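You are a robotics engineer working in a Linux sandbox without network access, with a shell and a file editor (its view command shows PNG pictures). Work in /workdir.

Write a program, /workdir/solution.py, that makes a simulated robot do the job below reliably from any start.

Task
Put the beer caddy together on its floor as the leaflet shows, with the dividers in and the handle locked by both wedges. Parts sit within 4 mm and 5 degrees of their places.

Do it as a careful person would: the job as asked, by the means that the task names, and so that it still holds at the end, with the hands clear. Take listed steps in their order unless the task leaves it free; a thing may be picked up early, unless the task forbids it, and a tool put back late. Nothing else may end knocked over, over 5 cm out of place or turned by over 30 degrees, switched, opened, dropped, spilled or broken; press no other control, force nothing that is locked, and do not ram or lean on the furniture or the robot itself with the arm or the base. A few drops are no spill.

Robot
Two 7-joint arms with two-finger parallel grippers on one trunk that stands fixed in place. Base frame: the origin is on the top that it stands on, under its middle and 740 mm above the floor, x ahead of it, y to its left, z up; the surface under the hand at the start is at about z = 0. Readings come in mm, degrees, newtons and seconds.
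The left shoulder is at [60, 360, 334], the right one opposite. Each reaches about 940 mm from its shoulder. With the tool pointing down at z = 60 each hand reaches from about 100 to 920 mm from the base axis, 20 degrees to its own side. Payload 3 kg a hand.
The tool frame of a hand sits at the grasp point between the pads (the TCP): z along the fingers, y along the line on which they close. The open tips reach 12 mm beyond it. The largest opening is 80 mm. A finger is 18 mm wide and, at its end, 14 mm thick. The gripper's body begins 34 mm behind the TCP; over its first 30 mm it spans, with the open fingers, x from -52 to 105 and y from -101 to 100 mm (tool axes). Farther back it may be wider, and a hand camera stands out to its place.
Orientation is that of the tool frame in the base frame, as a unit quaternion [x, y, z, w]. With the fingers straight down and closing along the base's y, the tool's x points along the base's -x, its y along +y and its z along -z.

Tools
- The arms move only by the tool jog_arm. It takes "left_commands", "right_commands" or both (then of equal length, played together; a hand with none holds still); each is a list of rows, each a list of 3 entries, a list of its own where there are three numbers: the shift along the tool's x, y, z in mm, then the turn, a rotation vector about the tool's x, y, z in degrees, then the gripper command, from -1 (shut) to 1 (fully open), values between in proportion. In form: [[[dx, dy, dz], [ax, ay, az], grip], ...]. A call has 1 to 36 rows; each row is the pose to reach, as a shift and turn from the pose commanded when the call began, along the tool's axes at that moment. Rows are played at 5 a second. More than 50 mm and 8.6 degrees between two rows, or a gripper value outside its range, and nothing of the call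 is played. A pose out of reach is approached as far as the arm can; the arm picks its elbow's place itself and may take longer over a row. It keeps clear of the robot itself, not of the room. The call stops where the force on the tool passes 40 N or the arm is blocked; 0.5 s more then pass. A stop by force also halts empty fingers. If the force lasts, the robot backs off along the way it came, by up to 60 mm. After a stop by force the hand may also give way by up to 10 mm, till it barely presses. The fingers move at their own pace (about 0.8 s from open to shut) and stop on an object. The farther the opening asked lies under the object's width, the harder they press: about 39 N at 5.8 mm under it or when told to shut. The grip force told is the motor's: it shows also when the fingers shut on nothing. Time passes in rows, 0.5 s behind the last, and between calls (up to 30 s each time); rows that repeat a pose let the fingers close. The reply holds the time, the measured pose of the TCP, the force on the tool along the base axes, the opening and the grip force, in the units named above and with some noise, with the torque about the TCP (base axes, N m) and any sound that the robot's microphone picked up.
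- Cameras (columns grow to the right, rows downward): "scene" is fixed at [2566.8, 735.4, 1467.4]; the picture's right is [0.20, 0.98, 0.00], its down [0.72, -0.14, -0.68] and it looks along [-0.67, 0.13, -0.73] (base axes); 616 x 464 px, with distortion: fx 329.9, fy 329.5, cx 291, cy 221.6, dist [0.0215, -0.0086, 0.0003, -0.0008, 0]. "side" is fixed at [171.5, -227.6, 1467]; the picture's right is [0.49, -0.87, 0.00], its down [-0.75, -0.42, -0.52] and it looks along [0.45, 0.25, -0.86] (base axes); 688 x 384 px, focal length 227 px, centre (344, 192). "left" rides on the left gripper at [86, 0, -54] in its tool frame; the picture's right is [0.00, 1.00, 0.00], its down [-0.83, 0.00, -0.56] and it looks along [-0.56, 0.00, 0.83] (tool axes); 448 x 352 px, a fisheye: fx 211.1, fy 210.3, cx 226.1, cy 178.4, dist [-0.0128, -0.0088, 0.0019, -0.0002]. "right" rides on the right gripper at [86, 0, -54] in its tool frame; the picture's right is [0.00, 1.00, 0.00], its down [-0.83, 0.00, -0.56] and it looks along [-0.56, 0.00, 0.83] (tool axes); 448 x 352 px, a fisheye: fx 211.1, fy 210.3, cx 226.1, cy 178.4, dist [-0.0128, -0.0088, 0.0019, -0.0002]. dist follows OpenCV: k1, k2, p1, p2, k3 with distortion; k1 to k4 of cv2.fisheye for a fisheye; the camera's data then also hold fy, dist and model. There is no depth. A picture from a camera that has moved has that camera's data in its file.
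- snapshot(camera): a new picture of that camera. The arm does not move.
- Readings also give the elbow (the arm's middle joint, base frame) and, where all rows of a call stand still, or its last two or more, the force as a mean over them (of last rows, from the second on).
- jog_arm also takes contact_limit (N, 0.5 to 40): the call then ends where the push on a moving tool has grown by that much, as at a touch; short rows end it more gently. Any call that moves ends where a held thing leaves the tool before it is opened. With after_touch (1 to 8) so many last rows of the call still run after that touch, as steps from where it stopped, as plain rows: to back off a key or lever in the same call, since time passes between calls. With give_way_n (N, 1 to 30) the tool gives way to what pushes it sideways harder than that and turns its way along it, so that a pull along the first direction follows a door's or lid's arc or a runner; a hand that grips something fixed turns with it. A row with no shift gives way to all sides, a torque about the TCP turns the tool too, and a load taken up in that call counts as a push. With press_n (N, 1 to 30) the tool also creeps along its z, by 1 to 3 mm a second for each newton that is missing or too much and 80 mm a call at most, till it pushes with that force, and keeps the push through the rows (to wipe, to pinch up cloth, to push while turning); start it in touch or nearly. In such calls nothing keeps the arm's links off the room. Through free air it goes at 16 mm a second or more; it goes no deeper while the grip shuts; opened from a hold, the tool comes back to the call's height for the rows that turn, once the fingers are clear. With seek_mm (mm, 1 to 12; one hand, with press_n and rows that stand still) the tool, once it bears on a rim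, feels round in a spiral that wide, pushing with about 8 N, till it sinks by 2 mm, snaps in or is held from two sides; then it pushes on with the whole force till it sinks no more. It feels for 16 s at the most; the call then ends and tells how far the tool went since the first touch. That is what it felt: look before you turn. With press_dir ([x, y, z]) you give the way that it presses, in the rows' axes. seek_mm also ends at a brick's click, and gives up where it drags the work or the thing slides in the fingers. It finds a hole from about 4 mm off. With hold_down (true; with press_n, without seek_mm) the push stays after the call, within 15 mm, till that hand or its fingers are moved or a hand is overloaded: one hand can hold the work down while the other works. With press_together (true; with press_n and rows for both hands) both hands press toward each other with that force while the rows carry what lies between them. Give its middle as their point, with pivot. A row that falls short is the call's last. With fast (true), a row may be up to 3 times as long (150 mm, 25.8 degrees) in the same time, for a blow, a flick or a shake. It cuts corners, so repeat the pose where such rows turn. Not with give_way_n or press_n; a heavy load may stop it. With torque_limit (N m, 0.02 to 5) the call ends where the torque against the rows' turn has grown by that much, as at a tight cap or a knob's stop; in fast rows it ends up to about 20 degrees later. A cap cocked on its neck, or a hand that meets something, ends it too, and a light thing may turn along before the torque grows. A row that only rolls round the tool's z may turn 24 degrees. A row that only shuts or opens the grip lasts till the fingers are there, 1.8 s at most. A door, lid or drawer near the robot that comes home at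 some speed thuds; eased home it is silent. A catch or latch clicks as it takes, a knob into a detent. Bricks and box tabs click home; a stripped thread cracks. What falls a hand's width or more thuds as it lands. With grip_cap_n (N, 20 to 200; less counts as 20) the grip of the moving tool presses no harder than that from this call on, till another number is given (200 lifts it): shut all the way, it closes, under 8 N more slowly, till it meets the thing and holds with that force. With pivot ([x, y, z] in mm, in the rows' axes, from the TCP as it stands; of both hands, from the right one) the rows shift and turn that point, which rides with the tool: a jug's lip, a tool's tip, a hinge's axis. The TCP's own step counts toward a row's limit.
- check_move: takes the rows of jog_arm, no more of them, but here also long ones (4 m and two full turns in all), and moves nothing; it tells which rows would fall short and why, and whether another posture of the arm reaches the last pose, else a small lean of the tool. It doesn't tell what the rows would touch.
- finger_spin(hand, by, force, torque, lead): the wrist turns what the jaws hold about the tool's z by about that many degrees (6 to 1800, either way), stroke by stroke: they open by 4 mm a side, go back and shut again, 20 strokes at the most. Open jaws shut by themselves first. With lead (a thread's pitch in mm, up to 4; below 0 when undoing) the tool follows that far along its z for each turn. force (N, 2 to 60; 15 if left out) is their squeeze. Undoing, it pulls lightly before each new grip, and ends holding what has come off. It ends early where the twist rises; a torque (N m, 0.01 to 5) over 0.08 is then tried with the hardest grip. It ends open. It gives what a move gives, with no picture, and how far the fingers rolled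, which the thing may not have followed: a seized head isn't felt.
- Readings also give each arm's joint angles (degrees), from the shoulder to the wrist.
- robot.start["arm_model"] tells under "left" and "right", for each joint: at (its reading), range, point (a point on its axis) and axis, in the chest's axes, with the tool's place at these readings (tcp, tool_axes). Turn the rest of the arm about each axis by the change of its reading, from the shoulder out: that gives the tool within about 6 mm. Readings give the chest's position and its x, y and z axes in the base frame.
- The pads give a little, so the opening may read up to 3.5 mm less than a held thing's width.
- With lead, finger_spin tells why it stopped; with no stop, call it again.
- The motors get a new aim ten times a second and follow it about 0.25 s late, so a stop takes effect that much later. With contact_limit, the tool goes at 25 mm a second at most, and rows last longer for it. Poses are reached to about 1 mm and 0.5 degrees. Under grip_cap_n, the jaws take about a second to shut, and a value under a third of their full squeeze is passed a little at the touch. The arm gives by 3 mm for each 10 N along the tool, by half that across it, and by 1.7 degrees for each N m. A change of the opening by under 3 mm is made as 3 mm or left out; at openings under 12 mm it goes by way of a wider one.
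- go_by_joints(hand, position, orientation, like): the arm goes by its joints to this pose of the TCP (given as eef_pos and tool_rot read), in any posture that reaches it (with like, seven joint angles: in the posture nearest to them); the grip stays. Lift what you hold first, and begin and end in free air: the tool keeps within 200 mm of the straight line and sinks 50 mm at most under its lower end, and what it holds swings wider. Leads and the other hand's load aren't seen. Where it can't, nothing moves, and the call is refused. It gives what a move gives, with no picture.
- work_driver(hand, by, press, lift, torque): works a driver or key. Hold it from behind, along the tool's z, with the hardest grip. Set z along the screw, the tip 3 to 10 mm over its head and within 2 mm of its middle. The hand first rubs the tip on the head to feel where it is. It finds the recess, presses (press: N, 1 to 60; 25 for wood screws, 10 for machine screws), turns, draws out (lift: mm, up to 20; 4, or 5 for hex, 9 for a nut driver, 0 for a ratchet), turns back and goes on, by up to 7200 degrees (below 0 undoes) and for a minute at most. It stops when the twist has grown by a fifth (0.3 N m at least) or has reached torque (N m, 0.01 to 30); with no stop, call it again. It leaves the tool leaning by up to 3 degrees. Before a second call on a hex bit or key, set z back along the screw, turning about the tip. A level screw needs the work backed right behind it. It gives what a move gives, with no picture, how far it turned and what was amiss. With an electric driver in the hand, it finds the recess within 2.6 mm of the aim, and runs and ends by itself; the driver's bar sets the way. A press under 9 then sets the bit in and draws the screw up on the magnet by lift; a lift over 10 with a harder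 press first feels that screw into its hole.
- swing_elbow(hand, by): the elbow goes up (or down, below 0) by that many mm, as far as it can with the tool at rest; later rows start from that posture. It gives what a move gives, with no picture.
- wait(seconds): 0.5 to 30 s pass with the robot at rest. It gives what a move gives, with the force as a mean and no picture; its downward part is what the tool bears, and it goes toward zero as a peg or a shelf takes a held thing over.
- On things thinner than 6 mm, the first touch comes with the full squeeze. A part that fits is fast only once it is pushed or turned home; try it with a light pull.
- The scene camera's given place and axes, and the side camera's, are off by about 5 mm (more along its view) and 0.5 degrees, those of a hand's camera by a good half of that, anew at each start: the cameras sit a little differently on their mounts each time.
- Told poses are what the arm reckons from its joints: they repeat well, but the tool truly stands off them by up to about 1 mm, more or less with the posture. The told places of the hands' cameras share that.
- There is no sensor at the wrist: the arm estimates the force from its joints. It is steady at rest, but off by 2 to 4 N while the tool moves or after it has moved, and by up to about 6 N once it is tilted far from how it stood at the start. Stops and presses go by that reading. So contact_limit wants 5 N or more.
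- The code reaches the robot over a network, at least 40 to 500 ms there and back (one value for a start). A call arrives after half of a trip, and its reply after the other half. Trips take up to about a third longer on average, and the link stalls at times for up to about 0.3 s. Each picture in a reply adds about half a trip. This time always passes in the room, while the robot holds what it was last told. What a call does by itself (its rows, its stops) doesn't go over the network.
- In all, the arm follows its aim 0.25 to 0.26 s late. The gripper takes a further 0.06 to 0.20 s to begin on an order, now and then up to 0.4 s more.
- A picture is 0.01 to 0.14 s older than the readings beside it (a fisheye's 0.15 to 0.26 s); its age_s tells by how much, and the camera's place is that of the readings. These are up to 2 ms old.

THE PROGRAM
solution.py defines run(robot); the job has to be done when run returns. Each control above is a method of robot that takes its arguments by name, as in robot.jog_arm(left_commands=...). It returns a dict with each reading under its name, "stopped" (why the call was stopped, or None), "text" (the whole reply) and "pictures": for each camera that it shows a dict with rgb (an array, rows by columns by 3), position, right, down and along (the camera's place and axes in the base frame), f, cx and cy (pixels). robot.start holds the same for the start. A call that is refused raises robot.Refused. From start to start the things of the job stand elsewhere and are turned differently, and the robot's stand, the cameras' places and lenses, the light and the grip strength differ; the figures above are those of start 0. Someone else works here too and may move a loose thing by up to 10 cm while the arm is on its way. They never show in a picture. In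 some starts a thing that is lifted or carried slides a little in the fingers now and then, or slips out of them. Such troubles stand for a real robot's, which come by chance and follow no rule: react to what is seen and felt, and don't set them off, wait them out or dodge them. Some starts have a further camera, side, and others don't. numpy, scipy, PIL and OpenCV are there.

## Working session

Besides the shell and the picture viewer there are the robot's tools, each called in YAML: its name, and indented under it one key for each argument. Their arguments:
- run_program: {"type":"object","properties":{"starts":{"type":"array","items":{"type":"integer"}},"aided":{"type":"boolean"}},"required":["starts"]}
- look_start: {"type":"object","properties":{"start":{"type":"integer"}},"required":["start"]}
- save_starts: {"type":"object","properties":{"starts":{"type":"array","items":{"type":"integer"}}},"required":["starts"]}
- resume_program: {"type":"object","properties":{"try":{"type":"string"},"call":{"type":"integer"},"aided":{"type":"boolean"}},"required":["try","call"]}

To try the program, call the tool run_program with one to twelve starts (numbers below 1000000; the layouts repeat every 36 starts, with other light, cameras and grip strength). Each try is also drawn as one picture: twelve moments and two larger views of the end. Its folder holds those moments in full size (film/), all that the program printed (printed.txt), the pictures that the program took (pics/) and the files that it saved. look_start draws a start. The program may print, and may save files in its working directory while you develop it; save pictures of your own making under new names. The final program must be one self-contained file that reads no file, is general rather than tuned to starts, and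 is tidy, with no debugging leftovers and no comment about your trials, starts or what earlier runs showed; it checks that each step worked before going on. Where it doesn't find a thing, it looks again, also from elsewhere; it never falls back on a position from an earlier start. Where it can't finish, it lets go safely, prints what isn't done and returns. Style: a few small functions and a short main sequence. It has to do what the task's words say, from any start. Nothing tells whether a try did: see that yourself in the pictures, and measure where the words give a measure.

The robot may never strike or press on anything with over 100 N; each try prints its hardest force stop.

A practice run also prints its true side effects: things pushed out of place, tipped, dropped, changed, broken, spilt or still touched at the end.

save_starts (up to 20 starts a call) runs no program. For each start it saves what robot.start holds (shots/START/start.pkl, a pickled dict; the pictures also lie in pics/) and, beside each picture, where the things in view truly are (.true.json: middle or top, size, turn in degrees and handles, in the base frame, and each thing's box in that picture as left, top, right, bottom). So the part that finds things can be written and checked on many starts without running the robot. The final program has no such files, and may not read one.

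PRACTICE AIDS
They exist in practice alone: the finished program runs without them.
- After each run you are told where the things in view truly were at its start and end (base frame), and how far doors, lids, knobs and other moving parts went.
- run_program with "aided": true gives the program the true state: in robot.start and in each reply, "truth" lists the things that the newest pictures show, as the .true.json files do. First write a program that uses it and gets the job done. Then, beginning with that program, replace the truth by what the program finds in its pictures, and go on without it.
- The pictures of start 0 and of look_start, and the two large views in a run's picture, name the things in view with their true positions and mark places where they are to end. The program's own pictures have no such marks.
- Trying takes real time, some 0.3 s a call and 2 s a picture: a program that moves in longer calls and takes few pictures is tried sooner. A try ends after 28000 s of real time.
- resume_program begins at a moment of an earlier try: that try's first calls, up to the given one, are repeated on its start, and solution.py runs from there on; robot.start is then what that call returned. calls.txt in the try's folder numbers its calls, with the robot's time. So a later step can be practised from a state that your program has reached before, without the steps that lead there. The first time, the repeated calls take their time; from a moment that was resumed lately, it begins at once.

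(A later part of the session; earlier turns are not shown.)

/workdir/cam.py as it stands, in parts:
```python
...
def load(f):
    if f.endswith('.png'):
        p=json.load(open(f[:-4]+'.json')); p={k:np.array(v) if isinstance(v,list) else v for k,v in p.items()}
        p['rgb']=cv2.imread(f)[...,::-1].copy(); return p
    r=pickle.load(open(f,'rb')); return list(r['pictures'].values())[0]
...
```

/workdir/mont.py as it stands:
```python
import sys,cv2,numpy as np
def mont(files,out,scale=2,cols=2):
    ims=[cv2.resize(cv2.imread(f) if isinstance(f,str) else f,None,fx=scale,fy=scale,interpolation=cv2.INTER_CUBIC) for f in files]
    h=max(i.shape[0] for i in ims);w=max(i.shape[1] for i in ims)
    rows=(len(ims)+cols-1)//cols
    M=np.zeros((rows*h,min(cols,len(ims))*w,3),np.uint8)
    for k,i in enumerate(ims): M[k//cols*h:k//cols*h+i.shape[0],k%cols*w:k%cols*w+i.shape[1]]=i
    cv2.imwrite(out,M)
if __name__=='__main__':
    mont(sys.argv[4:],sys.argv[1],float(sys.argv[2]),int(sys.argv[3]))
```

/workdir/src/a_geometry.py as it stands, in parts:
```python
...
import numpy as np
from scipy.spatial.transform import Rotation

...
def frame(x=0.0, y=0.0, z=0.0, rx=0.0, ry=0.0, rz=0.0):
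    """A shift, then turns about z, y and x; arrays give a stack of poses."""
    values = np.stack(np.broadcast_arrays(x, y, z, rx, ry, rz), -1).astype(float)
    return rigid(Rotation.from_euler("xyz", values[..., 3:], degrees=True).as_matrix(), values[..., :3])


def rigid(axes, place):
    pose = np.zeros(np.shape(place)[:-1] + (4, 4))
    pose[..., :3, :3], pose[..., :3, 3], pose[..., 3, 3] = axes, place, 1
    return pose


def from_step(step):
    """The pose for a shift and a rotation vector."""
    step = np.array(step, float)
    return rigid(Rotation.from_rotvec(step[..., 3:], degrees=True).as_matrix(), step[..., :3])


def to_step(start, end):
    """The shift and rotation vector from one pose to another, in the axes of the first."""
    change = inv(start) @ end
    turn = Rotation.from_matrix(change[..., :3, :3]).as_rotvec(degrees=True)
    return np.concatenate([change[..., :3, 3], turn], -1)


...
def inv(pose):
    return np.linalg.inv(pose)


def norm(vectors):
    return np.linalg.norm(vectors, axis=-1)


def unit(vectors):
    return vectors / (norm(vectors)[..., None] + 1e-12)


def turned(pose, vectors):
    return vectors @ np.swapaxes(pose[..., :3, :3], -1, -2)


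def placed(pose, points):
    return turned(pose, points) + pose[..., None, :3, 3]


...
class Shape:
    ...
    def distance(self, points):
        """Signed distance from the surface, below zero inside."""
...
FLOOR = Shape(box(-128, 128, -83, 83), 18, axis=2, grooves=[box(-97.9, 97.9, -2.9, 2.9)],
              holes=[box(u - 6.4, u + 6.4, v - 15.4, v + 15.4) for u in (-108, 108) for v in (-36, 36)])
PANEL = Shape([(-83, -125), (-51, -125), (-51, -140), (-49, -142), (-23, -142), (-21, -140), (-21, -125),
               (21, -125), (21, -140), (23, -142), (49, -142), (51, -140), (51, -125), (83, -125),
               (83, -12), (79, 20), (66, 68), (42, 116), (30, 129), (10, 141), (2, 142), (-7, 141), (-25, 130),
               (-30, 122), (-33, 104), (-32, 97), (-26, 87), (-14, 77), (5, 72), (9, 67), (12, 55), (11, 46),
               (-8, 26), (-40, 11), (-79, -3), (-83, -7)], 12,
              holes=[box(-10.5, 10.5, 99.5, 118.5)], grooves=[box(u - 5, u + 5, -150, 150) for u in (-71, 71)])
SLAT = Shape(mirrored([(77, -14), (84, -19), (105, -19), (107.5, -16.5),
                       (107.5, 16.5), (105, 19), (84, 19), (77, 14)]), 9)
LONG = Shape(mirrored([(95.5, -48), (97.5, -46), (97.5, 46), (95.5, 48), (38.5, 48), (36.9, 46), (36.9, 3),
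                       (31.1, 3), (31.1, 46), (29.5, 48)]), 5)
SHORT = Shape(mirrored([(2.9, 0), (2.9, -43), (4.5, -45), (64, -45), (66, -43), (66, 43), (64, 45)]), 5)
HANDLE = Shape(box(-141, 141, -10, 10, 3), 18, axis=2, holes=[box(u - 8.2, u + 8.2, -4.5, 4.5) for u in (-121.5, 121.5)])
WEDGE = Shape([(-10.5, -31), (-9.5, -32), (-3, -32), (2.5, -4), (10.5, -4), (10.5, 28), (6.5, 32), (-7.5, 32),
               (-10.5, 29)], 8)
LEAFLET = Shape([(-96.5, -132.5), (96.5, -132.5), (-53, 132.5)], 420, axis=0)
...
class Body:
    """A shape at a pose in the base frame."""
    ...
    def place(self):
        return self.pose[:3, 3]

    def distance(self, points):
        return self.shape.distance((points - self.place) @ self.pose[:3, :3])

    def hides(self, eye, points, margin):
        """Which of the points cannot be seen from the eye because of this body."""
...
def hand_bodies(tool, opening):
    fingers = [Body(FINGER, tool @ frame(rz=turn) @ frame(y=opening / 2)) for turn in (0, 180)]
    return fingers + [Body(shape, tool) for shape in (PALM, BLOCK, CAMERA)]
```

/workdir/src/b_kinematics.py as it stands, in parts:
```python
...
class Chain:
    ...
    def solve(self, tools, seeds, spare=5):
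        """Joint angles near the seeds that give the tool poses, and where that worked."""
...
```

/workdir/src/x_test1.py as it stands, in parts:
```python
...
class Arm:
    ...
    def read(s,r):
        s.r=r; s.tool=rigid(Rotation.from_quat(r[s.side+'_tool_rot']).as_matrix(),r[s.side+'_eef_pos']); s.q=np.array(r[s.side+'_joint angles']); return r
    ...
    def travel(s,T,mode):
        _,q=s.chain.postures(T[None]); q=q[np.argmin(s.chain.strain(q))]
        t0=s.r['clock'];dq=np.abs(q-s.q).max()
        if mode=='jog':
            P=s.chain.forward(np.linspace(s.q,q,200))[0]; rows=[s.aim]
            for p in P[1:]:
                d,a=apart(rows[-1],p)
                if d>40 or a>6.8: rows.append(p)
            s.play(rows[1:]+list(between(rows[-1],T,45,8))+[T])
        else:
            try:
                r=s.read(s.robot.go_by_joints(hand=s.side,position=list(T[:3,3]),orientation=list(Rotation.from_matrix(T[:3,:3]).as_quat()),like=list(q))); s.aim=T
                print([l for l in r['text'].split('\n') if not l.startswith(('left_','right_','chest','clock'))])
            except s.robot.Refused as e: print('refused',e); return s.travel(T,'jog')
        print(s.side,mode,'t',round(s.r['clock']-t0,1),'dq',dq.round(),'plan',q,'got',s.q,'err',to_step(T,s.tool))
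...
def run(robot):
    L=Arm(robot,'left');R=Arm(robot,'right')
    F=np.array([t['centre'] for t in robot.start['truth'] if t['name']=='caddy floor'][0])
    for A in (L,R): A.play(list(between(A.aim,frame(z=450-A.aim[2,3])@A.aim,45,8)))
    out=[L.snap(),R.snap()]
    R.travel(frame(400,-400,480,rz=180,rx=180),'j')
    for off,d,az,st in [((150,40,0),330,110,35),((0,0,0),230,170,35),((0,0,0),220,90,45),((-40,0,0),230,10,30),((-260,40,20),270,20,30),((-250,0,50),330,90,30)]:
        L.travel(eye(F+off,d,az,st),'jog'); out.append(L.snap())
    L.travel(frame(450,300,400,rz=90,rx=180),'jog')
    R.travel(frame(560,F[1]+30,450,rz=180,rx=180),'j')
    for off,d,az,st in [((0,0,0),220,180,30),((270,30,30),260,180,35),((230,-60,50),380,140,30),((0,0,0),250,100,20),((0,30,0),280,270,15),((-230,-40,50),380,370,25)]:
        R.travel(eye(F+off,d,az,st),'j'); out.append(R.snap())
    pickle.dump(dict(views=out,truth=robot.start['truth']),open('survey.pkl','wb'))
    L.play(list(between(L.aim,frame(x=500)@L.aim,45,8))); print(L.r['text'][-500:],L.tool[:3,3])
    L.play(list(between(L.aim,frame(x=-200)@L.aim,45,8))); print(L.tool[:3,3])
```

View /workdir/tmp/m.png

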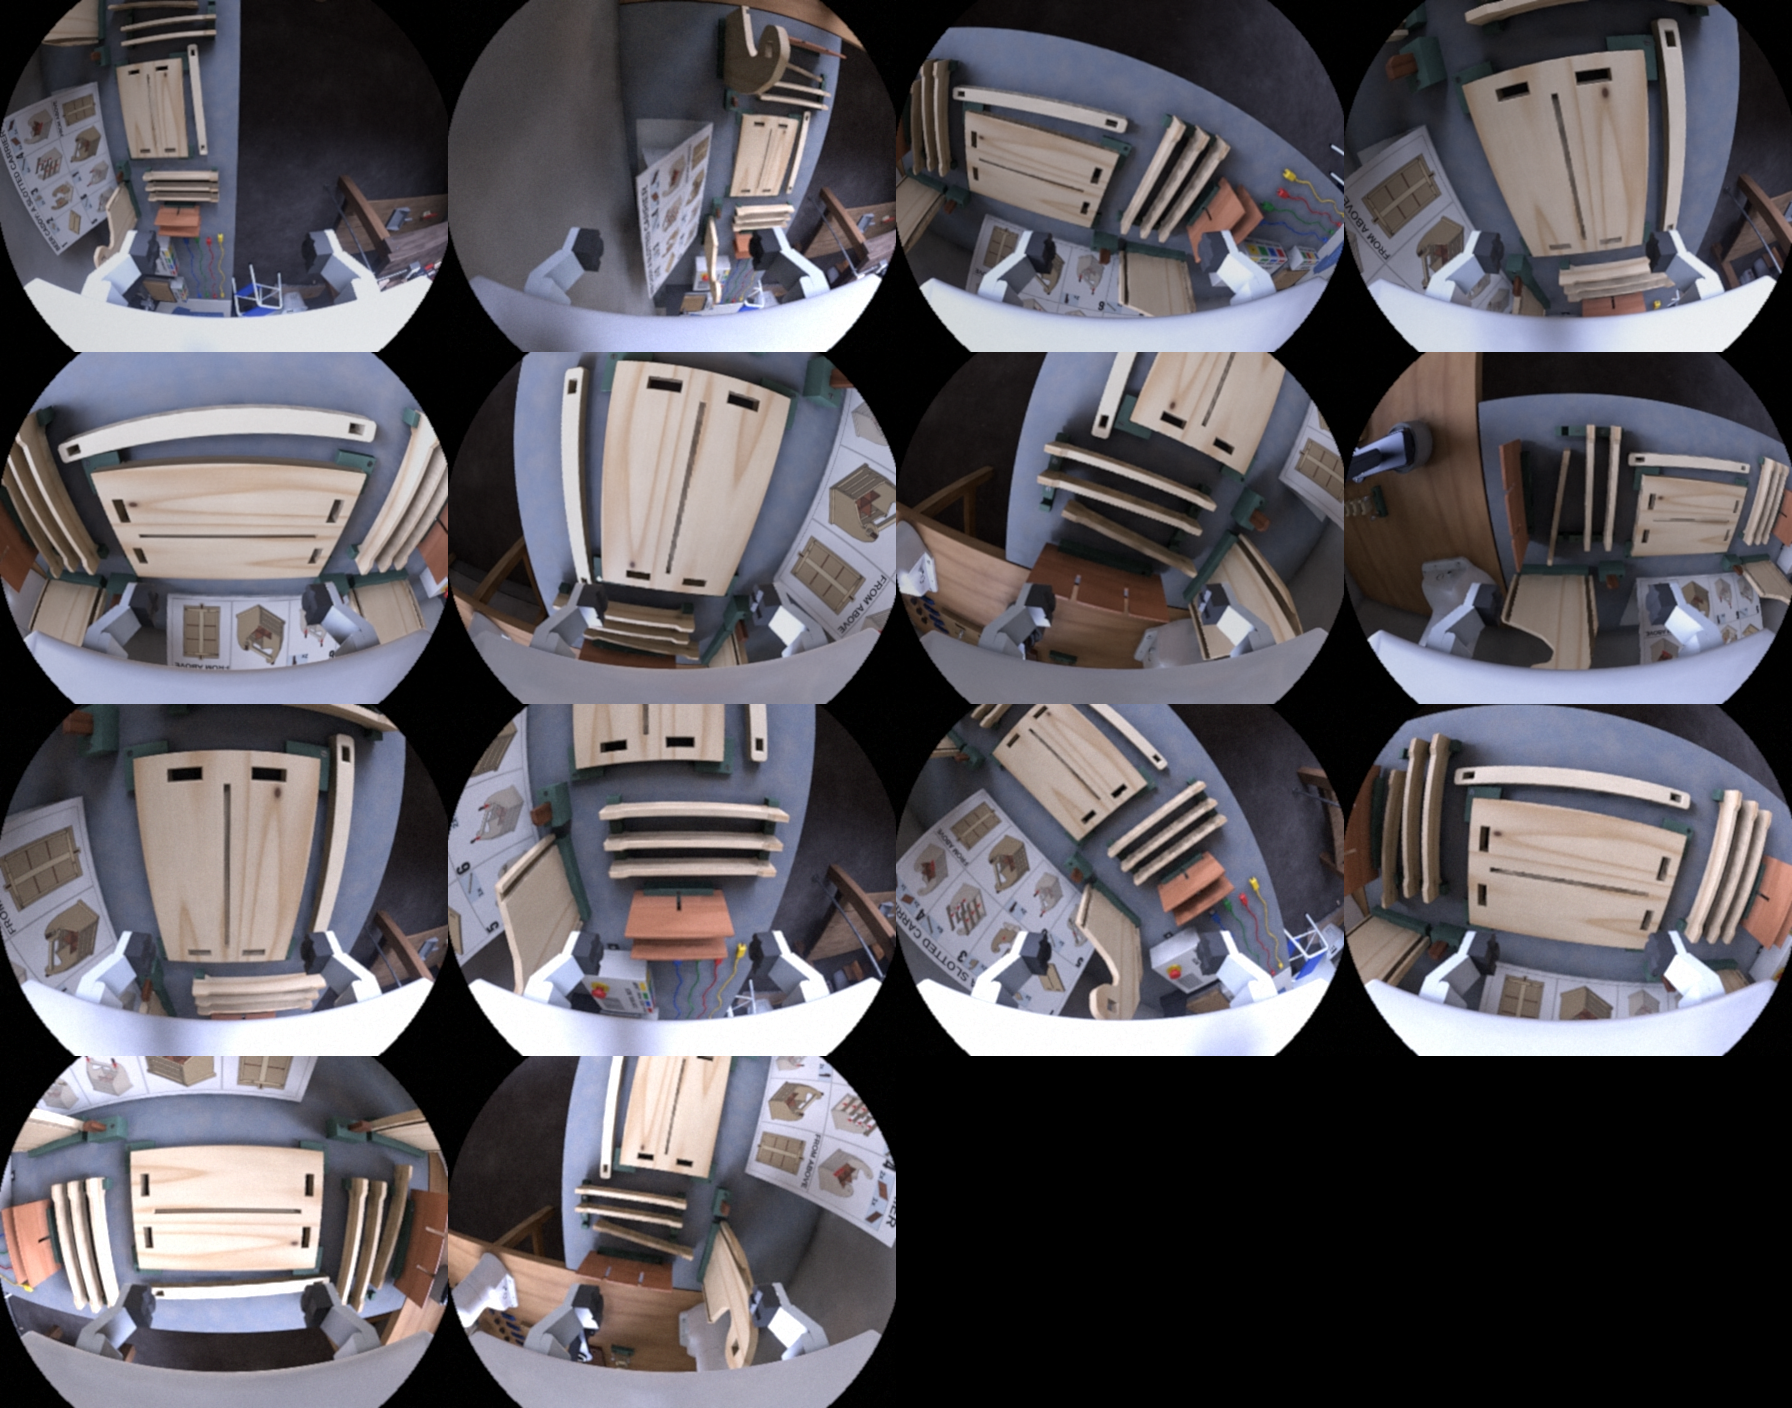

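```bash
cd /workdir && cat > src/c_vision.py <<'E'


# ---------------------------------------------------------------- pictures

class Mount:
    """How a hand camera sits off its told place."""

    def __init__(self):
        self.pose = np.eye(4)


class View:
    """A fisheye picture, with the hands as they stood when it was taken."""
    STEP = 0.25

    def __init__(self, picture, mount, hands):
        axes = Rotation.from_matrix(np.array([picture[key] for key in ("right", "down", "along")]).T)
        self.pose, self.mount, self.hands = rigid(axes.as_matrix(), picture["position"]), mount, hands
        self.focal, self.centre = np.array([picture["f"], picture["fy"]]), np.array([picture["cx"], picture["cy"]])
        self.bend = np.r_[1, picture["dist"]][::-1]
        self.image = picture["rgb"].astype(np.float32)

    @property
    def camera(self):
        return self.pose @ self.mount.pose

    def project(self, points):
        local = (points - self.camera[:3, 3]) @ self.camera[:3, :3]
        off = np.hypot(local[..., :1], local[..., 1:2]) + 1e-9
        angle = np.minimum(np.arctan2(off, local[..., 2:]), 1.5)
        return self.centre + self.focal * local[..., :2] * (angle * np.polyval(self.bend, angle ** 2) / off)

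    def shows(self, pixels):
        size = np.array(self.image.shape[1::-1])
        return ((pixels > 4) & (pixels < size - 5)).all(-1) & (norm(pixels - size / 2) < size[0] / 2 - 12)

    def sees(self, points, others):
        seen = self.shows(self.project(points))
        for body, margin in [(body, 1.5) for body in self.hands] + [(body, -0.2) for body in others]:
            seen[seen] = ~body.hides(self.camera[:3, 3], points[seen], margin)
        return seen

    def edges(self, body, scene):
        """The numbers of the body's edge points that are in sight."""
        shape, eye = body.shape, self.camera[:3, 3]
        points = placed(body.pose, shape.points)
        sight = unit(eye - points)
        face, side = ((turned(body.pose, normals) * sight).sum(1) for normals in (shape.face, shape.side))
        pixels, across = self.crossings(points, turned(body.pose, shape.along))
        width = np.abs(((self.project(placed(body.pose, shape.points + shape.across)) - pixels) * across).sum(1))
        seen = (np.maximum(face, side) > 0) & ((np.minimum(face, side) < 0) | (width > 3) | (width == 0))
        seen &= np.hypot(face, side) > 0.3
        lifted = points + 0.4 * turned(body.pose, shape.face + shape.side)
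        seen[seen] = self.sees(lifted[seen], {*scene, body})
        return np.flatnonzero(seen)

    def crossings(self, points, along):
        """The pixels of edge points, and the directions across the edges there."""
        pixels = self.project(points)
        return pixels, unit(self.project(points + 0.1 * along) - pixels)[..., ::-1] * (1, -1)

    def measure(self, body, index, reach):
        """Edge points, how moving them moves their pixels, how far off the picture's edges lie and how sharp they are."""
        points = placed(body.pose, body.shape.points[index])
        pixels, across = self.crossings(points, turned(body.pose, body.shape.along[index]))
        steps = np.arange(-2 * reach - 2, 2 * reach + 2.01, self.STEP)
        line = pixels[:, None] + steps[:, None] * across[:, None]
        strips = [(line + k * across[:, None, ::-1] * (1, -1)).astype(np.float32) for k in (-1.5, -0.5, 0.5, 1.5)]
        profile = np.mean([cv2.remap(self.image, strip, None, cv2.INTER_LINEAR) for strip in strips], 0)
        slope = norm(gaussian_filter1d(profile, 0.6 / self.STEP, axis=1, order=1, mode="nearest")) / self.STEP
        sharp = slope / (gaussian_filter1d(norm(profile), 1 / self.STEP, axis=1, mode="nearest") + 80)
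        before, here, after = slope[:, :-2], slope[:, 1:-1], slope[:, 2:]
        merit = ((here > before) & (here >= after)) * sharp[:, 1:-1] / (1 + (steps[1:-1] / reach) ** 2) ** 2
        best = np.arange(len(points)), merit.argmax(1)
        fraction = (after - before)[best] / (2 * np.maximum((2 * here - before - after)[best], 1e-6))
        rates = np.stack([((self.project(points + 0.1 * axis) - pixels) * across).sum(1) for axis in np.eye(3)], 1) / 0.1
        return points, rates, steps[1:-1][best[1]] + fraction.clip(-1, 1) * self.STEP, sharp[:, 1:-1][best]


def leverage(pose, points, rates):
    """How the pixels move with a shift and turn of the pose that carries the points."""
    return np.c_[rates @ pose[:3, :3], np.radians(np.cross(points - pose[:3, 3], rates)) @ pose[:3, :3]]


def fit(views, bodies, scene, loose, reaches=(3, 2, 1.5, 1, 1)):
    """Shifts the loose bodies, views and mounts, each within its six spreads, till the outlines match the pictures."""
    sights = [(view, body, index) for view, body in product(views, bodies) if len(index := view.edges(body, scene))]
    first, spread = np.array([thing.pose for thing in loose]), np.concatenate(list(loose.values()))
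    columns = {thing: slice(6 * k, 6 * k + 6) for k, thing in enumerate(loose)}
    for reach in reaches if sights else ():
        rows = []
        for view, body, index in sights:
            points, rates, offsets, sharp = view.measure(body, index, reach)
            block = np.zeros((len(index), len(spread)))
            for thing, pose, sign in ((body, body.pose, 1), (view, view.pose, -1), (view.mount, view.camera, -1)):
                if thing in loose:
                    block[:, columns[thing]] = sign * leverage(pose, points, rates)
            rows.append((block, offsets, np.clip(sharp / 0.12, 0, 1) ** 2 / 0.3))
        block, offsets, trust = (np.concatenate(part) for part in zip(*rows))
        moved, step = to_step(first, np.array([thing.pose for thing in loose])).ravel(), np.zeros(len(spread))
        for scale in (reach, 0.6 * reach, 0.4 * reach, 0.4 * reach):
            weighted = block.T * trust / (1 + ((offsets - block @ step) / scale) ** 2) ** 1.5
            step = np.linalg.solve(weighted @ block + np.diag(spread ** -2.0), weighted @ offsets - moved / spread ** 2)
        for thing in loose:
            thing.pose = thing.pose @ from_step(step[columns[thing]])
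E
sed -i 's/^from scipy.spatial.transform import Rotation/from scipy.ndimage import gaussian_filter1d\nfrom scipy.spatial.transform import Rotation/' src/a_geometry.py
cat > dev.py <<'E'
import glob,pickle,time,sys
for f in sorted(glob.glob('/workdir/src/[a-w]_*.py')): exec(compile(open(f).read(),f,'exec'))
from mont import mont
np.set_printoptions(suppress=True,precision=2,linewidth=190)
NAMES={'end panel':PANEL,'side slat':SLAT,'short divider':SHORT,'walnut wedge':WEDGE,'long divider':LONG,'handle bar':HANDLE,'caddy floor':FLOOR,'caddy leaflet':LEAFLET}
SN={v:k.split()[-1] if 'divider' not in k else k.split()[0] for k,v in NAMES.items()}
def true_bodies(truth):
    out=[]
    for t in truth:
        sh=NAMES[t['name']]; yaw=t['yaw']
        if sh is PANEL: yaw-=90
        if sh in(FLOOR,LEAFLET): yaw-=180
        out.append(Body(sh,frame(*t['centre'],rz=yaw)))
    return out
def survey(s):
    d=pickle.load(open(f'/workdir/runs/008_start{s}/survey.pkl','rb'))
    M={'left':Mount(),'right':Mount()}
    V=[View(v['pic'],M[v['side']],hand_bodies(v['tool'],80)) for v in d['views']]
    for v,w in zip(V,d['views']): v.side=w['side']; v.tool=w['tool']
    return V,M,true_bodies(d['truth'])
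def overlay(view,bodies,scene,k=3,crop=None,meas=True,gain=1):
    im=cv2.resize((view.image[...,::-1]*gain).clip(0,255).astype(np.uint8),None,fx=k,fy=k,interpolation=cv2.INTER_CUBIC)
    P=lambda p:tuple(np.round(((p+.5)*k-.5)*16).astype(int))
    for b in bodies:
        i=view.edges(b,scene)
        if not len(i): continue
        pts,_,off,sh=view.measure(b,i,1)
        px,ac=view.crossings(pts,turned(b.pose,b.shape.along[i]))
        for p,a,o,s in zip(px,ac,off,sh):
            t=a[::-1]*(1,-1)*1.3
            cv2.line(im,P(p-t),P(p+t),(0,255,0) if abs(o)<.5 and s>.03 else (255,128,0) if s<=.03 else (0,0,255),1,cv2.LINE_AA,4)
    if crop: im=im[crop[1]*k:crop[3]*k,crop[0]*k:crop[2]*k]
    return im
E
cat > t_fit.py <<'E'
from dev import *
for s in (0,1,13,18,20,26):
    V,M,B=survey(s); fl=[b for b in B if b.shape is FLOOR][0]; told=[v.pose for v in V]; t0=time.time(); f0=fl.pose
    for v in V: fit([v],[fl],B,{v:[3,3,5,1,1,1]},(5,4,3,2,1.5,1,1))
    print(s,round(time.time()-t0,2))
    if s in(0,13):
        for v,t in zip(V,told): print('  ',v.side,to_step(t,v.pose),len(v.edges(fl,B)))
    for v,t in zip(V,told): v.pose=t
    fit(V,[fl],B,{M['left']:[4,4,6,.6,.6,.6],M['right']:[4,4,6,.6,.6,.6]},(5,4,3,2,1.5))
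    fit(V,[fl],B,{M['left']:[4,4,6,.6,.6,.6],M['right']:[4,4,6,.6,.6,.6],fl:[5,5,5,.01,.01,2],**{v:[.4,.4,.4,.08,.08,.08] for v in V}})
    print('  mounts',[to_step(np.eye(4),m.pose) for m in M.values()],'floor',to_step(f0,fl.pose))
    sl=np.array([to_step(t,v.pose) for v,t in zip(V,told)]); print('  slack rms',np.sqrt((sl**2).mean(0)))
    o=np.concatenate([v.measure(fl,v.edges(fl,B),1)[2] for v in V]); print('  med abs',np.median(abs(o)))
    if s==13: cv2.imwrite('tmp/m.png',overlay(V[11],B,B,4))
E
python t_fit.py
```

```text
0 0.04
   left [ 0.  0. -0.  0.  0. -0.] 0
   right [ 0.  0. -0.  0. -0. -0.] 0
   left [ 0.  0.  0.  0. -0. -0.] 0
   left [ 0. -0. -0. -0.  0.  0.] 0
   left [ 0. -0.  0. -0. -0. -0.] 0
   left [-0.  0. -0.  0. -0.  0.] 0
   left [ 0.  0.  0.  0.  0. -0.] 0
   left [0. 0. 0. 0. 0. 0.] 0
   right [ 0.  0. -0.  0.  0. -0.] 0
   right [ 0.  0.  0. -0. -0. -0.] 0
   right [ 0.  0.  0. -0.  0. -0.] 0
   right [ 0.  0.  0. -0. -0. -0.] 0
   right [ 0.  0. -0. -0.  0. -0.] 0
   right [ 0.  0.  0. -0. -0.  0.] 0
  mounts [array([0., 0., 0., 0., 0., 0.]), array([0., 0., 0., 0., 0., 0.])] floor [0. 0. 0. 0. 0. 0.]
  slack rms [0. 0. 0. 0. 0. 0.]Traceback (most recent call last):
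  File "/workdir/t_fit.py", line 13, in <module>
    o=np.concatenate([v.measure(fl,v.edges(fl,B),1)[2] for v in V]); print('  med abs',np.median(abs(o)))
                      ~~~~~~~~~^^^^^^^^^^^^^^^^^^^^
  File "/workdir/src/c_vision.py", line 69, in measure
    profile = np.mean([cv2.remap(self.image, strip, None, cv2.INTER_LINEAR) for strip in strips], 0)
                       ~~~~~~~~~^^^^^^^^^^^^^^^^^^^^^^^^^^^^^^^^^^^^^^^^^^^
cv2.error: OpenCV(4.12.0) /io/opencv/modules/imgproc/src/imgwarp.cpp:1703: error: (-215:Assertion failed) !_map1.empty() in function 'remap'
```

View /workdir/tmp/m.png

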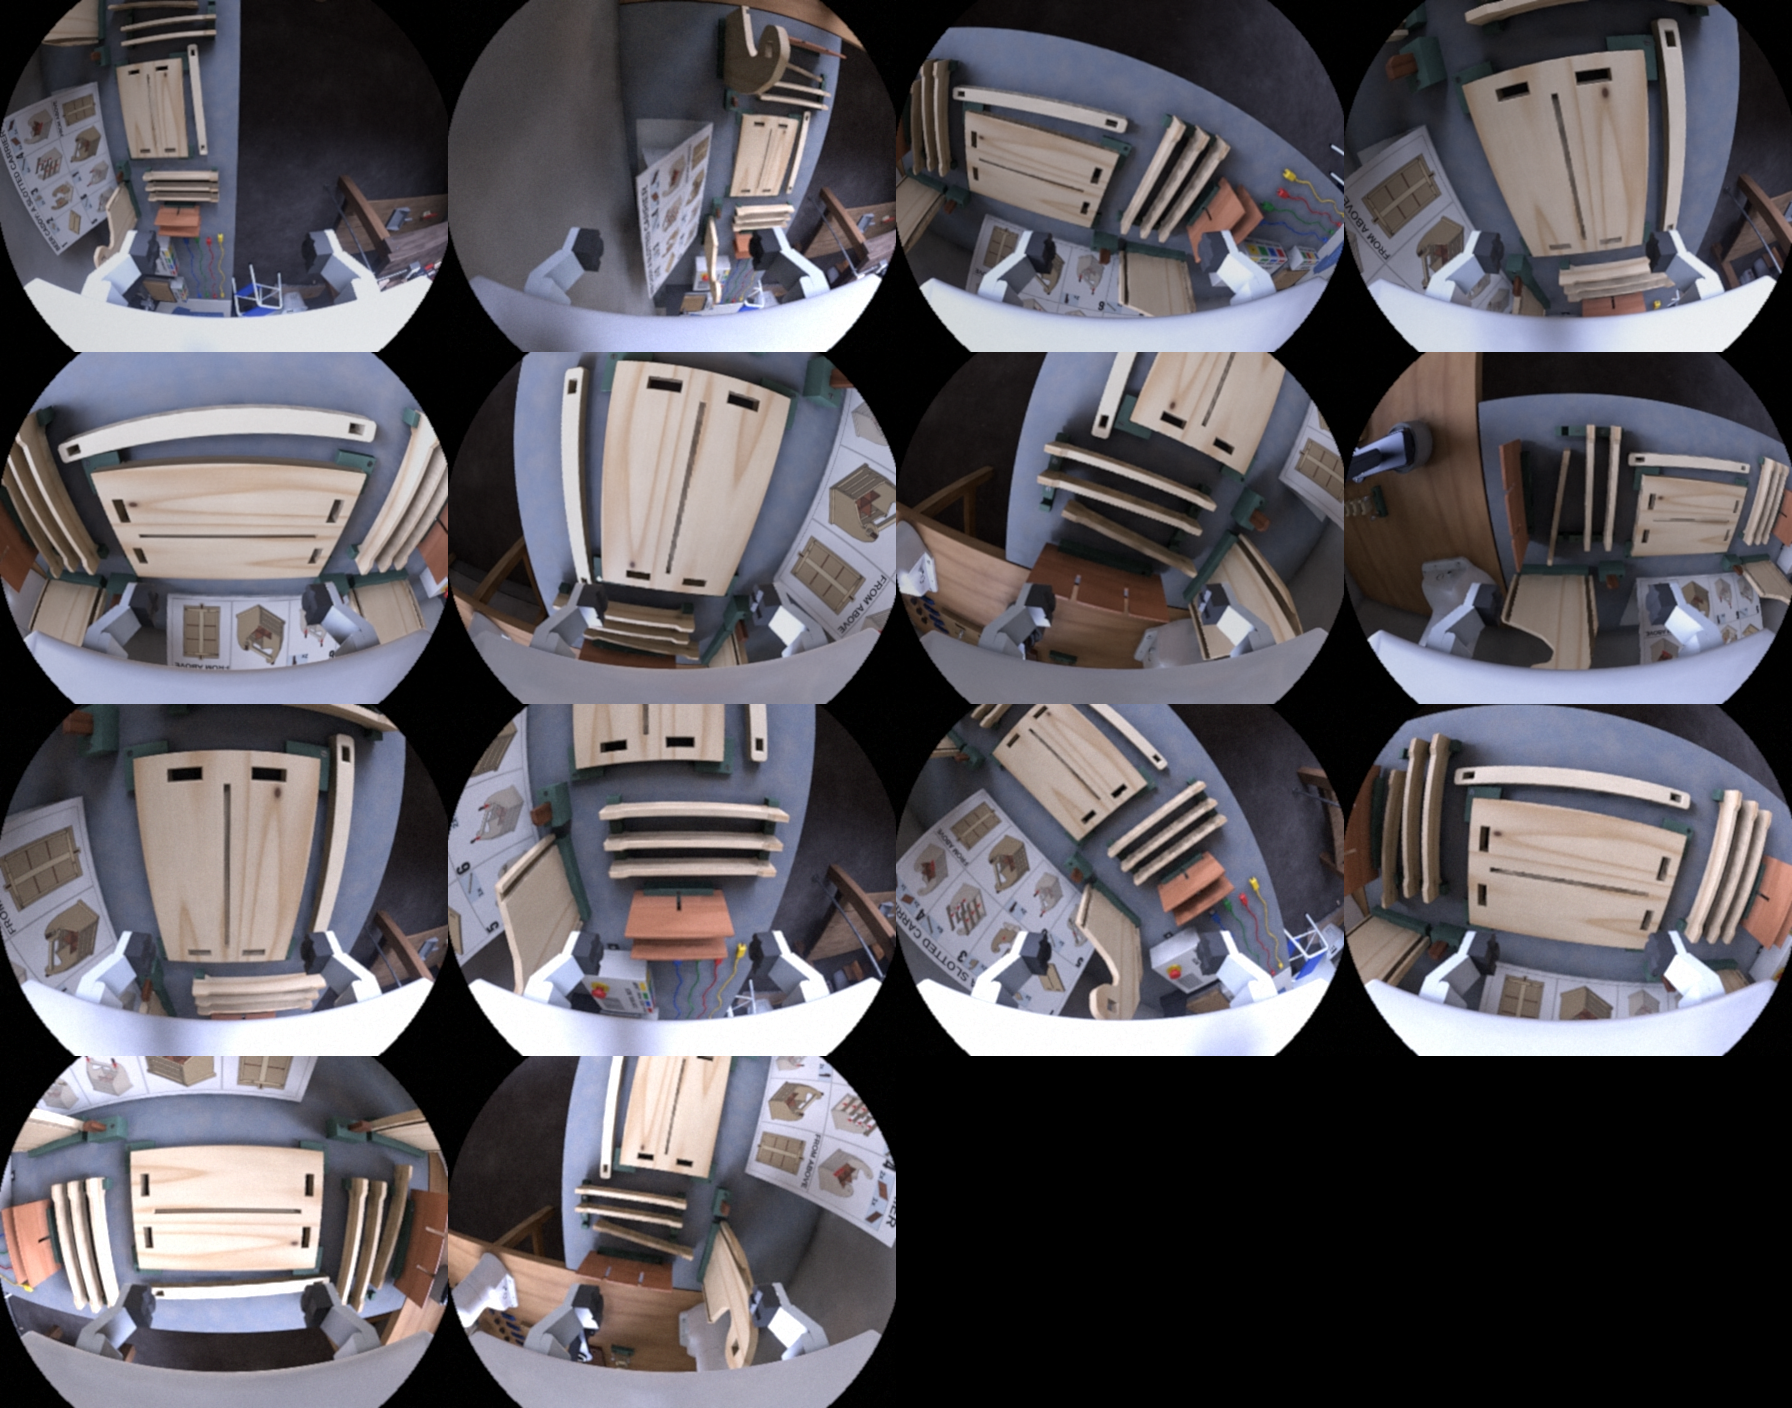

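```bash
cd /workdir && python - <<'E'
import re
s=open('src/c_vision.py').read()
s=s.replace('''        self.pose, self.mount, self.hands = rigid(axes.as_matrix(), picture["position"]), mount, hands
''','''        self.pose, self.mount = rigid(axes.as_matrix(), picture["position"]), mount
        self.hands = [body for body in hands if body.distance(self.pose[:3, 3]) > 8]
''')
open('src/c_vision.py','w').write(s)
E
python t_fit.py
```

```text
0 0.3
   left [ 1.08  0.08  6.48 -0.11 -0.06 -0.07] 236
   right [-1.57  0.84 -4.12  0.04  0.02  0.39] 240
   left [-0.09 -0.82  6.46 -0.34 -0.09  0.01] 275
   left [ 0.38  0.17  5.73 -0.13 -0.02  0.05] 233
   left [ 0.13 -0.7   6.48 -0.4  -0.14  0.05] 318
   left [ 0.85  1.26  6.17 -0.09 -0.18 -0.07] 240
   left [ 0.44  0.97  6.47 -0.13 -0.18  0.  ] 117
   left [ 6.25 -3.24 -8.18 -0.72 -1.56 -0.25] 266
   right [0.87 4.13 0.85 0.32 0.04 0.1 ] 210
   right [ 0.81  2.8  -0.71 -0.21  0.01  0.2 ] 92
   right [ 1.4   3.28 -0.23  0.    0.08  0.08] 216
   right [ 2.74  4.01  1.13  0.1  -0.07  0.12] 241
   right [1.27 1.97 0.3  0.11 0.06 0.03] 251
   right [ 1.37  1.43 -1.04 -0.06  0.23  0.08] 162
  mounts [array([ 0.35, -0.31,  6.21, -0.24, -0.09,  0.01]), array([1.57, 3.89, 0.82, 0.27, 0.06, 0.07])] floor [ 0.05  0.39 -0.2   0.   -0.    0.02]
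  slack rms [0.22 0.27 0.15 0.04 0.04 0.02]
  med abs 0.13404430449008942
1 0.32
  mounts [array([ 2.24,  4.58, -2.83, -0.19,  0.43, -0.35]), array([-0.46, -0.73, -0.44, -0.12,  0.4 , -0.23])] floor [-0.11  0.91  1.1   0.   -0.    0.02]
  slack rms [0.42 0.28 0.23 0.05 0.08 0.05]
  med abs 0.1534598059952259
13 0.29
   left [ 3.04  2.12 -1.72  0.36 -0.32 -0.48] 232
   right [-1.17  1.49 -5.25 -0.27 -0.19  0.44] 231
   left [-2.05 -0.27 -2.24 -0.07 -0.07 -0.17] 282
   left [-2.63  0.92 -3.88  0.18  0.03 -0.25] 240
   left [-1.77  0.85 -3.28  0.07 -0.07 -0.1 ] 308
   left [-1.72  2.06 -3.61  0.3  -0.03 -0.23] 241
   left [-1.64  2.66 -3.58  0.42 -0.09 -0.23] 124
   left [  3.36  -4.28 -18.29  -0.72  -1.38  -0.47] 262
   right [-2.11  4.33 -1.56 -0.12  0.22  0.05] 210
   right [-0.76  2.52 -2.73 -0.42 -0.11 -0.03] 93
   right [ 0.28  1.64 -2.11 -0.48  0.01 -0.09] 214
   right [ 0.53  3.14 -1.47 -0.33 -0.05  0.05] 243
   right [ 0.02  2.88 -1.39 -0.06 -0.13 -0.09] 248
   right [ 0.42  1.28 -2.42 -0.25  0.11 -0.09] 161
  mounts [array([-2.62,  1.24, -4.1 ,  0.13,  0.05, -0.09]), array([-1.04,  3.59, -2.24, -0.13,  0.12,  0.07])] floor [-0.34  0.46  0.59  0.    0.   -0.06]
  slack rms [0.15 0.24 0.18 0.04 0.03 0.02]
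  med abs 0.1696663498878479
18 0.29
  mounts [array([ 1.96,  2.17,  1.59,  0.31,  0.23, -0.1 ]), array([-2.2 ,  2.91,  2.94, -0.07,  0.32,  0.26])] floor [ 0.27  0.37  1.97  0.   -0.    0.04]
  slack rms [0.26 0.23 0.26 0.05 0.06 0.03]
  med abs 0.1380736231803894
20 0.28
  mounts [array([ 0.17, -1.35,  0.25, -0.08,  0.26,  0.  ]), array([-4.39,  3.19, -0.47,  0.02, -0.02,  0.29])] floor [-0.2   0.02  0.73  0.    0.   -0.03]
  slack rms [0.16 0.21 0.26 0.03 0.03 0.04]
  med abs 0.125361867249012
26 0.28
  mounts [array([-2.46,  0.91,  6.69,  0.06, -0.21,  0.28]), array([ 5.2 ,  2.23, -3.67,  0.03, -0.07, -0.04])] floor [-0.42 -0.13  0.05  0.   -0.   -0.07]
  slack rms [0.16 0.23 0.15 0.04 0.04 0.02]
  med abs 0.11866052448749542
```

View /workdir/tmp/m.png

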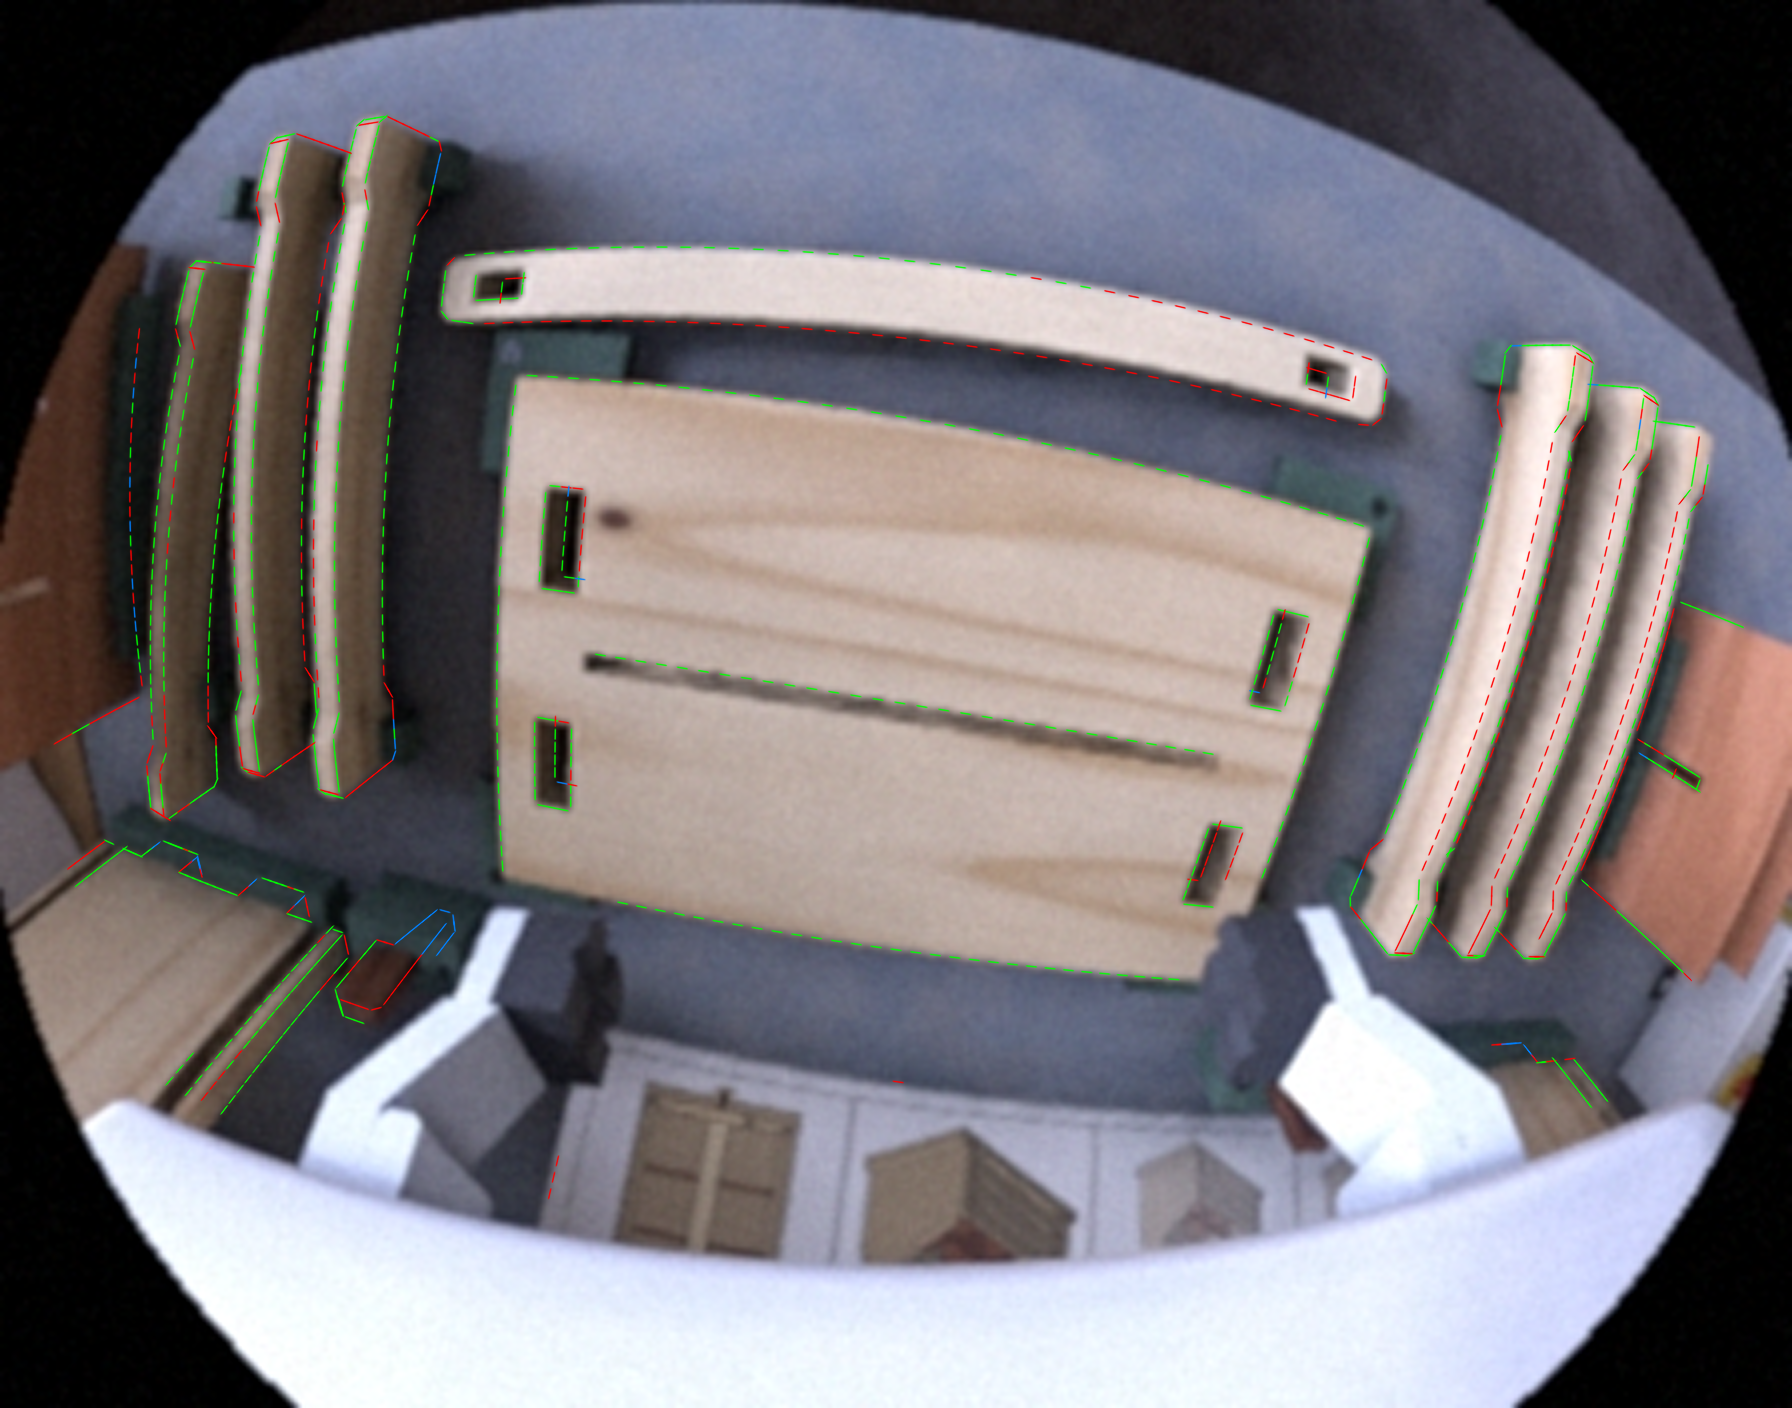

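```bash
cd /workdir && cat > t_ba.py <<'E'
from dev import *
import scipy.sparse as sp, scipy.sparse.linalg as sl
GAM=float(sys.argv[1]); FREEI=int(sys.argv[2])
cols={};sig=[]
def col(key,s):
    if key not in cols: cols[key]=len(sig); sig.extend(s)
    return np.arange(cols[key],cols[key]+len(s))
R=[];C=[];D=[];O=[];W=[];n=0
for s in (0,1,13,18,20,26):
    V,M,B=survey(s); V=V[2:]; fl=[b for b in B if b.shape is FLOOR][0]
    P=[b for b in B if b.shape is not LEAFLET]
    for v in V: v.image=255*(v.image/255)**GAM
    ms={m:[4,4,6,.6,.6,.6] for m in M.values()}
    told={t:t.pose for t in V+P+list(M.values())}
    fit(V,[fl],B,ms,(5,4,3,2,1.5))
    L={**ms,**{b:[1,1,.3,.3,.1,1] if b.shape in(FLOOR,HANDLE) else [1,1,.3,2,.2,1] for b in P},**{v:[.3,.3,.3,.05,.05,.05] for v in V}}
    fit(V,P,B,L)
    for v in V:
        for b in P:
            i=v.edges(b,B); sh=b.shape; i=i[norm(sh.across[i])>0]
            if sh in(PANEL,WEDGE,LONG,SHORT): i=i[placed(b.pose,sh.points[i])[:,2]>(32 if sh is WEDGE else 22)]
            if not len(i): continue
            pts,rates,off,sharp=v.measure(b,i,1.2)
            px,ac=v.crossings(pts,turned(b.pose,sh.along[i]))
            g=lambda k:cv2.remap(v.image,(px+(off[:,None]+k)*ac).astype(np.float32)[None],None,cv2.INTER_LINEAR)[0].sum(1)
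            pol=(g(-1.5)-g(1.5))/(g(-1.5)+g(1.5)+1)
            rows=n+np.arange(len(i)); n+=len(i)
            def add(c,J):
                c=np.broadcast_to(c,J.shape); R.append(np.repeat(rows,J.shape[1]));C.append(c.ravel());D.append(J.ravel())
            for th,pose,sg in((b,b.pose,1),(v,v.pose,-1),(v.mount,v.camera,-1)):
                J=sg*leverage(pose,pts,rates); add(col(th,L[th]),J); off=off+J@to_step(told[th],th.pose)
            d=px-v.centre; r2=(d**2).sum(1)/211**2
            add(col(('I',s,v.side),np.array([1,1,3,3,1])*(1 if FREEI else 1e-4)),np.c_[d*ac/100,ac,(d*ac).sum(1)*r2/100])
            add(col(('bias',s,v.side),[1]),pol[:,None])
            add(col((SN[sh],'half'),[1]),(rates*turned(b.pose,sh.face[i])).sum(1)[:,None])
            cc=[]
            for k in i:
                nn=sh.axes@sh.side[k]; o=sh.side[k]@sh.points[k]
                if sh in(FLOOR,SLAT,HANDLE): nn=abs(nn)
                if sh in(LONG,SHORT): nn[0]=abs(nn[0])
                if sh is PANEL and abs(nn[0])>.9999: nn[0]=1
                cc.append(col((SN[sh],round(float(nn[0]),2)+0,round(float(nn[1]),2)+0,round(float(o),1)),[2]))
            add(np.array(cc),(rates*turned(b.pose,sh.side[i])).sum(1)[:,None])
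            O.append(off);W.append(np.clip(sharp/.12,0,1)**2/.3)
    if s==0: x0={}
    for th in L:
        if th in cols: x0[th]=to_step(told[th],th.pose)
J=sp.csr_matrix((np.concatenate(D),(np.concatenate(R),np.concatenate(C))),shape=(n,len(sig)));O=np.concatenate(O);W=np.concatenate(W);sig=np.array(sig,float)
x=np.zeros(len(sig))
for th,v in x0.items(): x[cols[th]:cols[th]+6]=v
for sc in(1.5,1,.7,.5,.5,.5):
    w=W/(1+((O-J@x)/sc)**2)**1.5
    H=(J.T@sp.diags(w)@J).toarray()+np.diag(sig**-2); x=np.linalg.solve(H,J.T@(w*O))
sd=np.sqrt(np.diag(np.linalg.inv(H)))
print('gamma',GAM,'med',np.median(abs(O-J@x)[W>1]))
print('bias',np.array([x[c] for k,c in cols.items() if isinstance(k,tuple) and k[0]=='bias']))
if FREEI:
  for k,c in cols.items():
    if isinstance(k,tuple) and k[0]=='I': print(k,x[c:c+5],sd[c:c+5])
if len(sys.argv)>3:
  for nm in SN.values():
    print(nm,'; '.join(f'{k[1:]} {x[c]:+.2f}±{sd[c]:.2f}' for k,c in cols.items() if isinstance(k,tuple) and k[0]==nm and sd[c]<.7))
  for sh in (PANEL,SLAT,LONG,SHORT,WEDGE,FLOOR):
    a=np.array([x[c:c+6] for k,c in cols.items() if isinstance(k,Body) and k.shape is sh]); print(SN[sh],a.mean(0),a.std(0))
E
python t_ba.py 1 1; python t_ba.py 2.2 1 | head -2;  python t_ba.py 1.5 1 | head -2; python t_ba.py 1 0
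```

```text
gamma 1.0 med 0.11189658194467911
bias [0.3  0.16 0.48 0.35 0.41 0.54 0.21 0.36 0.09 0.49 0.13 0.09]
('I', 0, 'left') [ 0.29  0.28  0.57  0.1  -0.11] [0.11 0.13 0.26 0.25 0.07]
('I', 0, 'right') [ 0.1   0.04  0.53 -0.07 -0.11] [0.13 0.14 0.25 0.21 0.07]
('I', 1, 'left') [ 0.22  0.18  0.71  0.03 -0.13] [0.11 0.14 0.27 0.26 0.07]
('I', 1, 'right') [ 0.29  0.27  0.35  0.17 -0.19] [0.13 0.14 0.26 0.22 0.07]
('I', 13, 'left') [ 0.19  0.1   0.63  0.36 -0.08] [0.11 0.14 0.28 0.27 0.07]
('I', 13, 'right') [ 0.08 -0.    0.62  0.19 -0.11] [0.14 0.15 0.27 0.23 0.07]
('I', 18, 'left') [ 0.14  0.08  0.27  0.2  -0.05] [0.11 0.14 0.26 0.26 0.07]
('I', 18, 'right') [ 0.34  0.3   0.11  0.23 -0.24] [0.13 0.14 0.24 0.22 0.07]
('I', 20, 'left') [ 0.12  0.06  0.44  0.12 -0.08] [0.11 0.14 0.26 0.25 0.07]
('I', 20, 'right') [ 0.07  0.01  0.26  0.1  -0.05] [0.13 0.14 0.26 0.22 0.07]
('I', 26, 'left') [ 0.27  0.27  0.4   0.02 -0.14] [0.11 0.14 0.26 0.25 0.07]
('I', 26, 'right') [ 0.03 -0.05  0.54  0.23 -0.05] [0.13 0.14 0.25 0.22 0.07]
gamma 2.2 med 0.1222875263321086
bias [-0.13 -0.11 -0.09 -0.08 -0.14 -0.12 -0.13 -0.12 -0.12  0.01 -0.12 -0.11]
gamma 1.5 med 0.11613926141419828
bias [ 0.04 -0.    0.14  0.1   0.08  0.15  0.01  0.08 -0.03  0.2  -0.01 -0.02]
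gamma 1.0 med 0.11474545382608792
bias [0.3  0.16 0.48 0.34 0.41 0.54 0.21 0.36 0.09 0.49 0.13 0.09]
```

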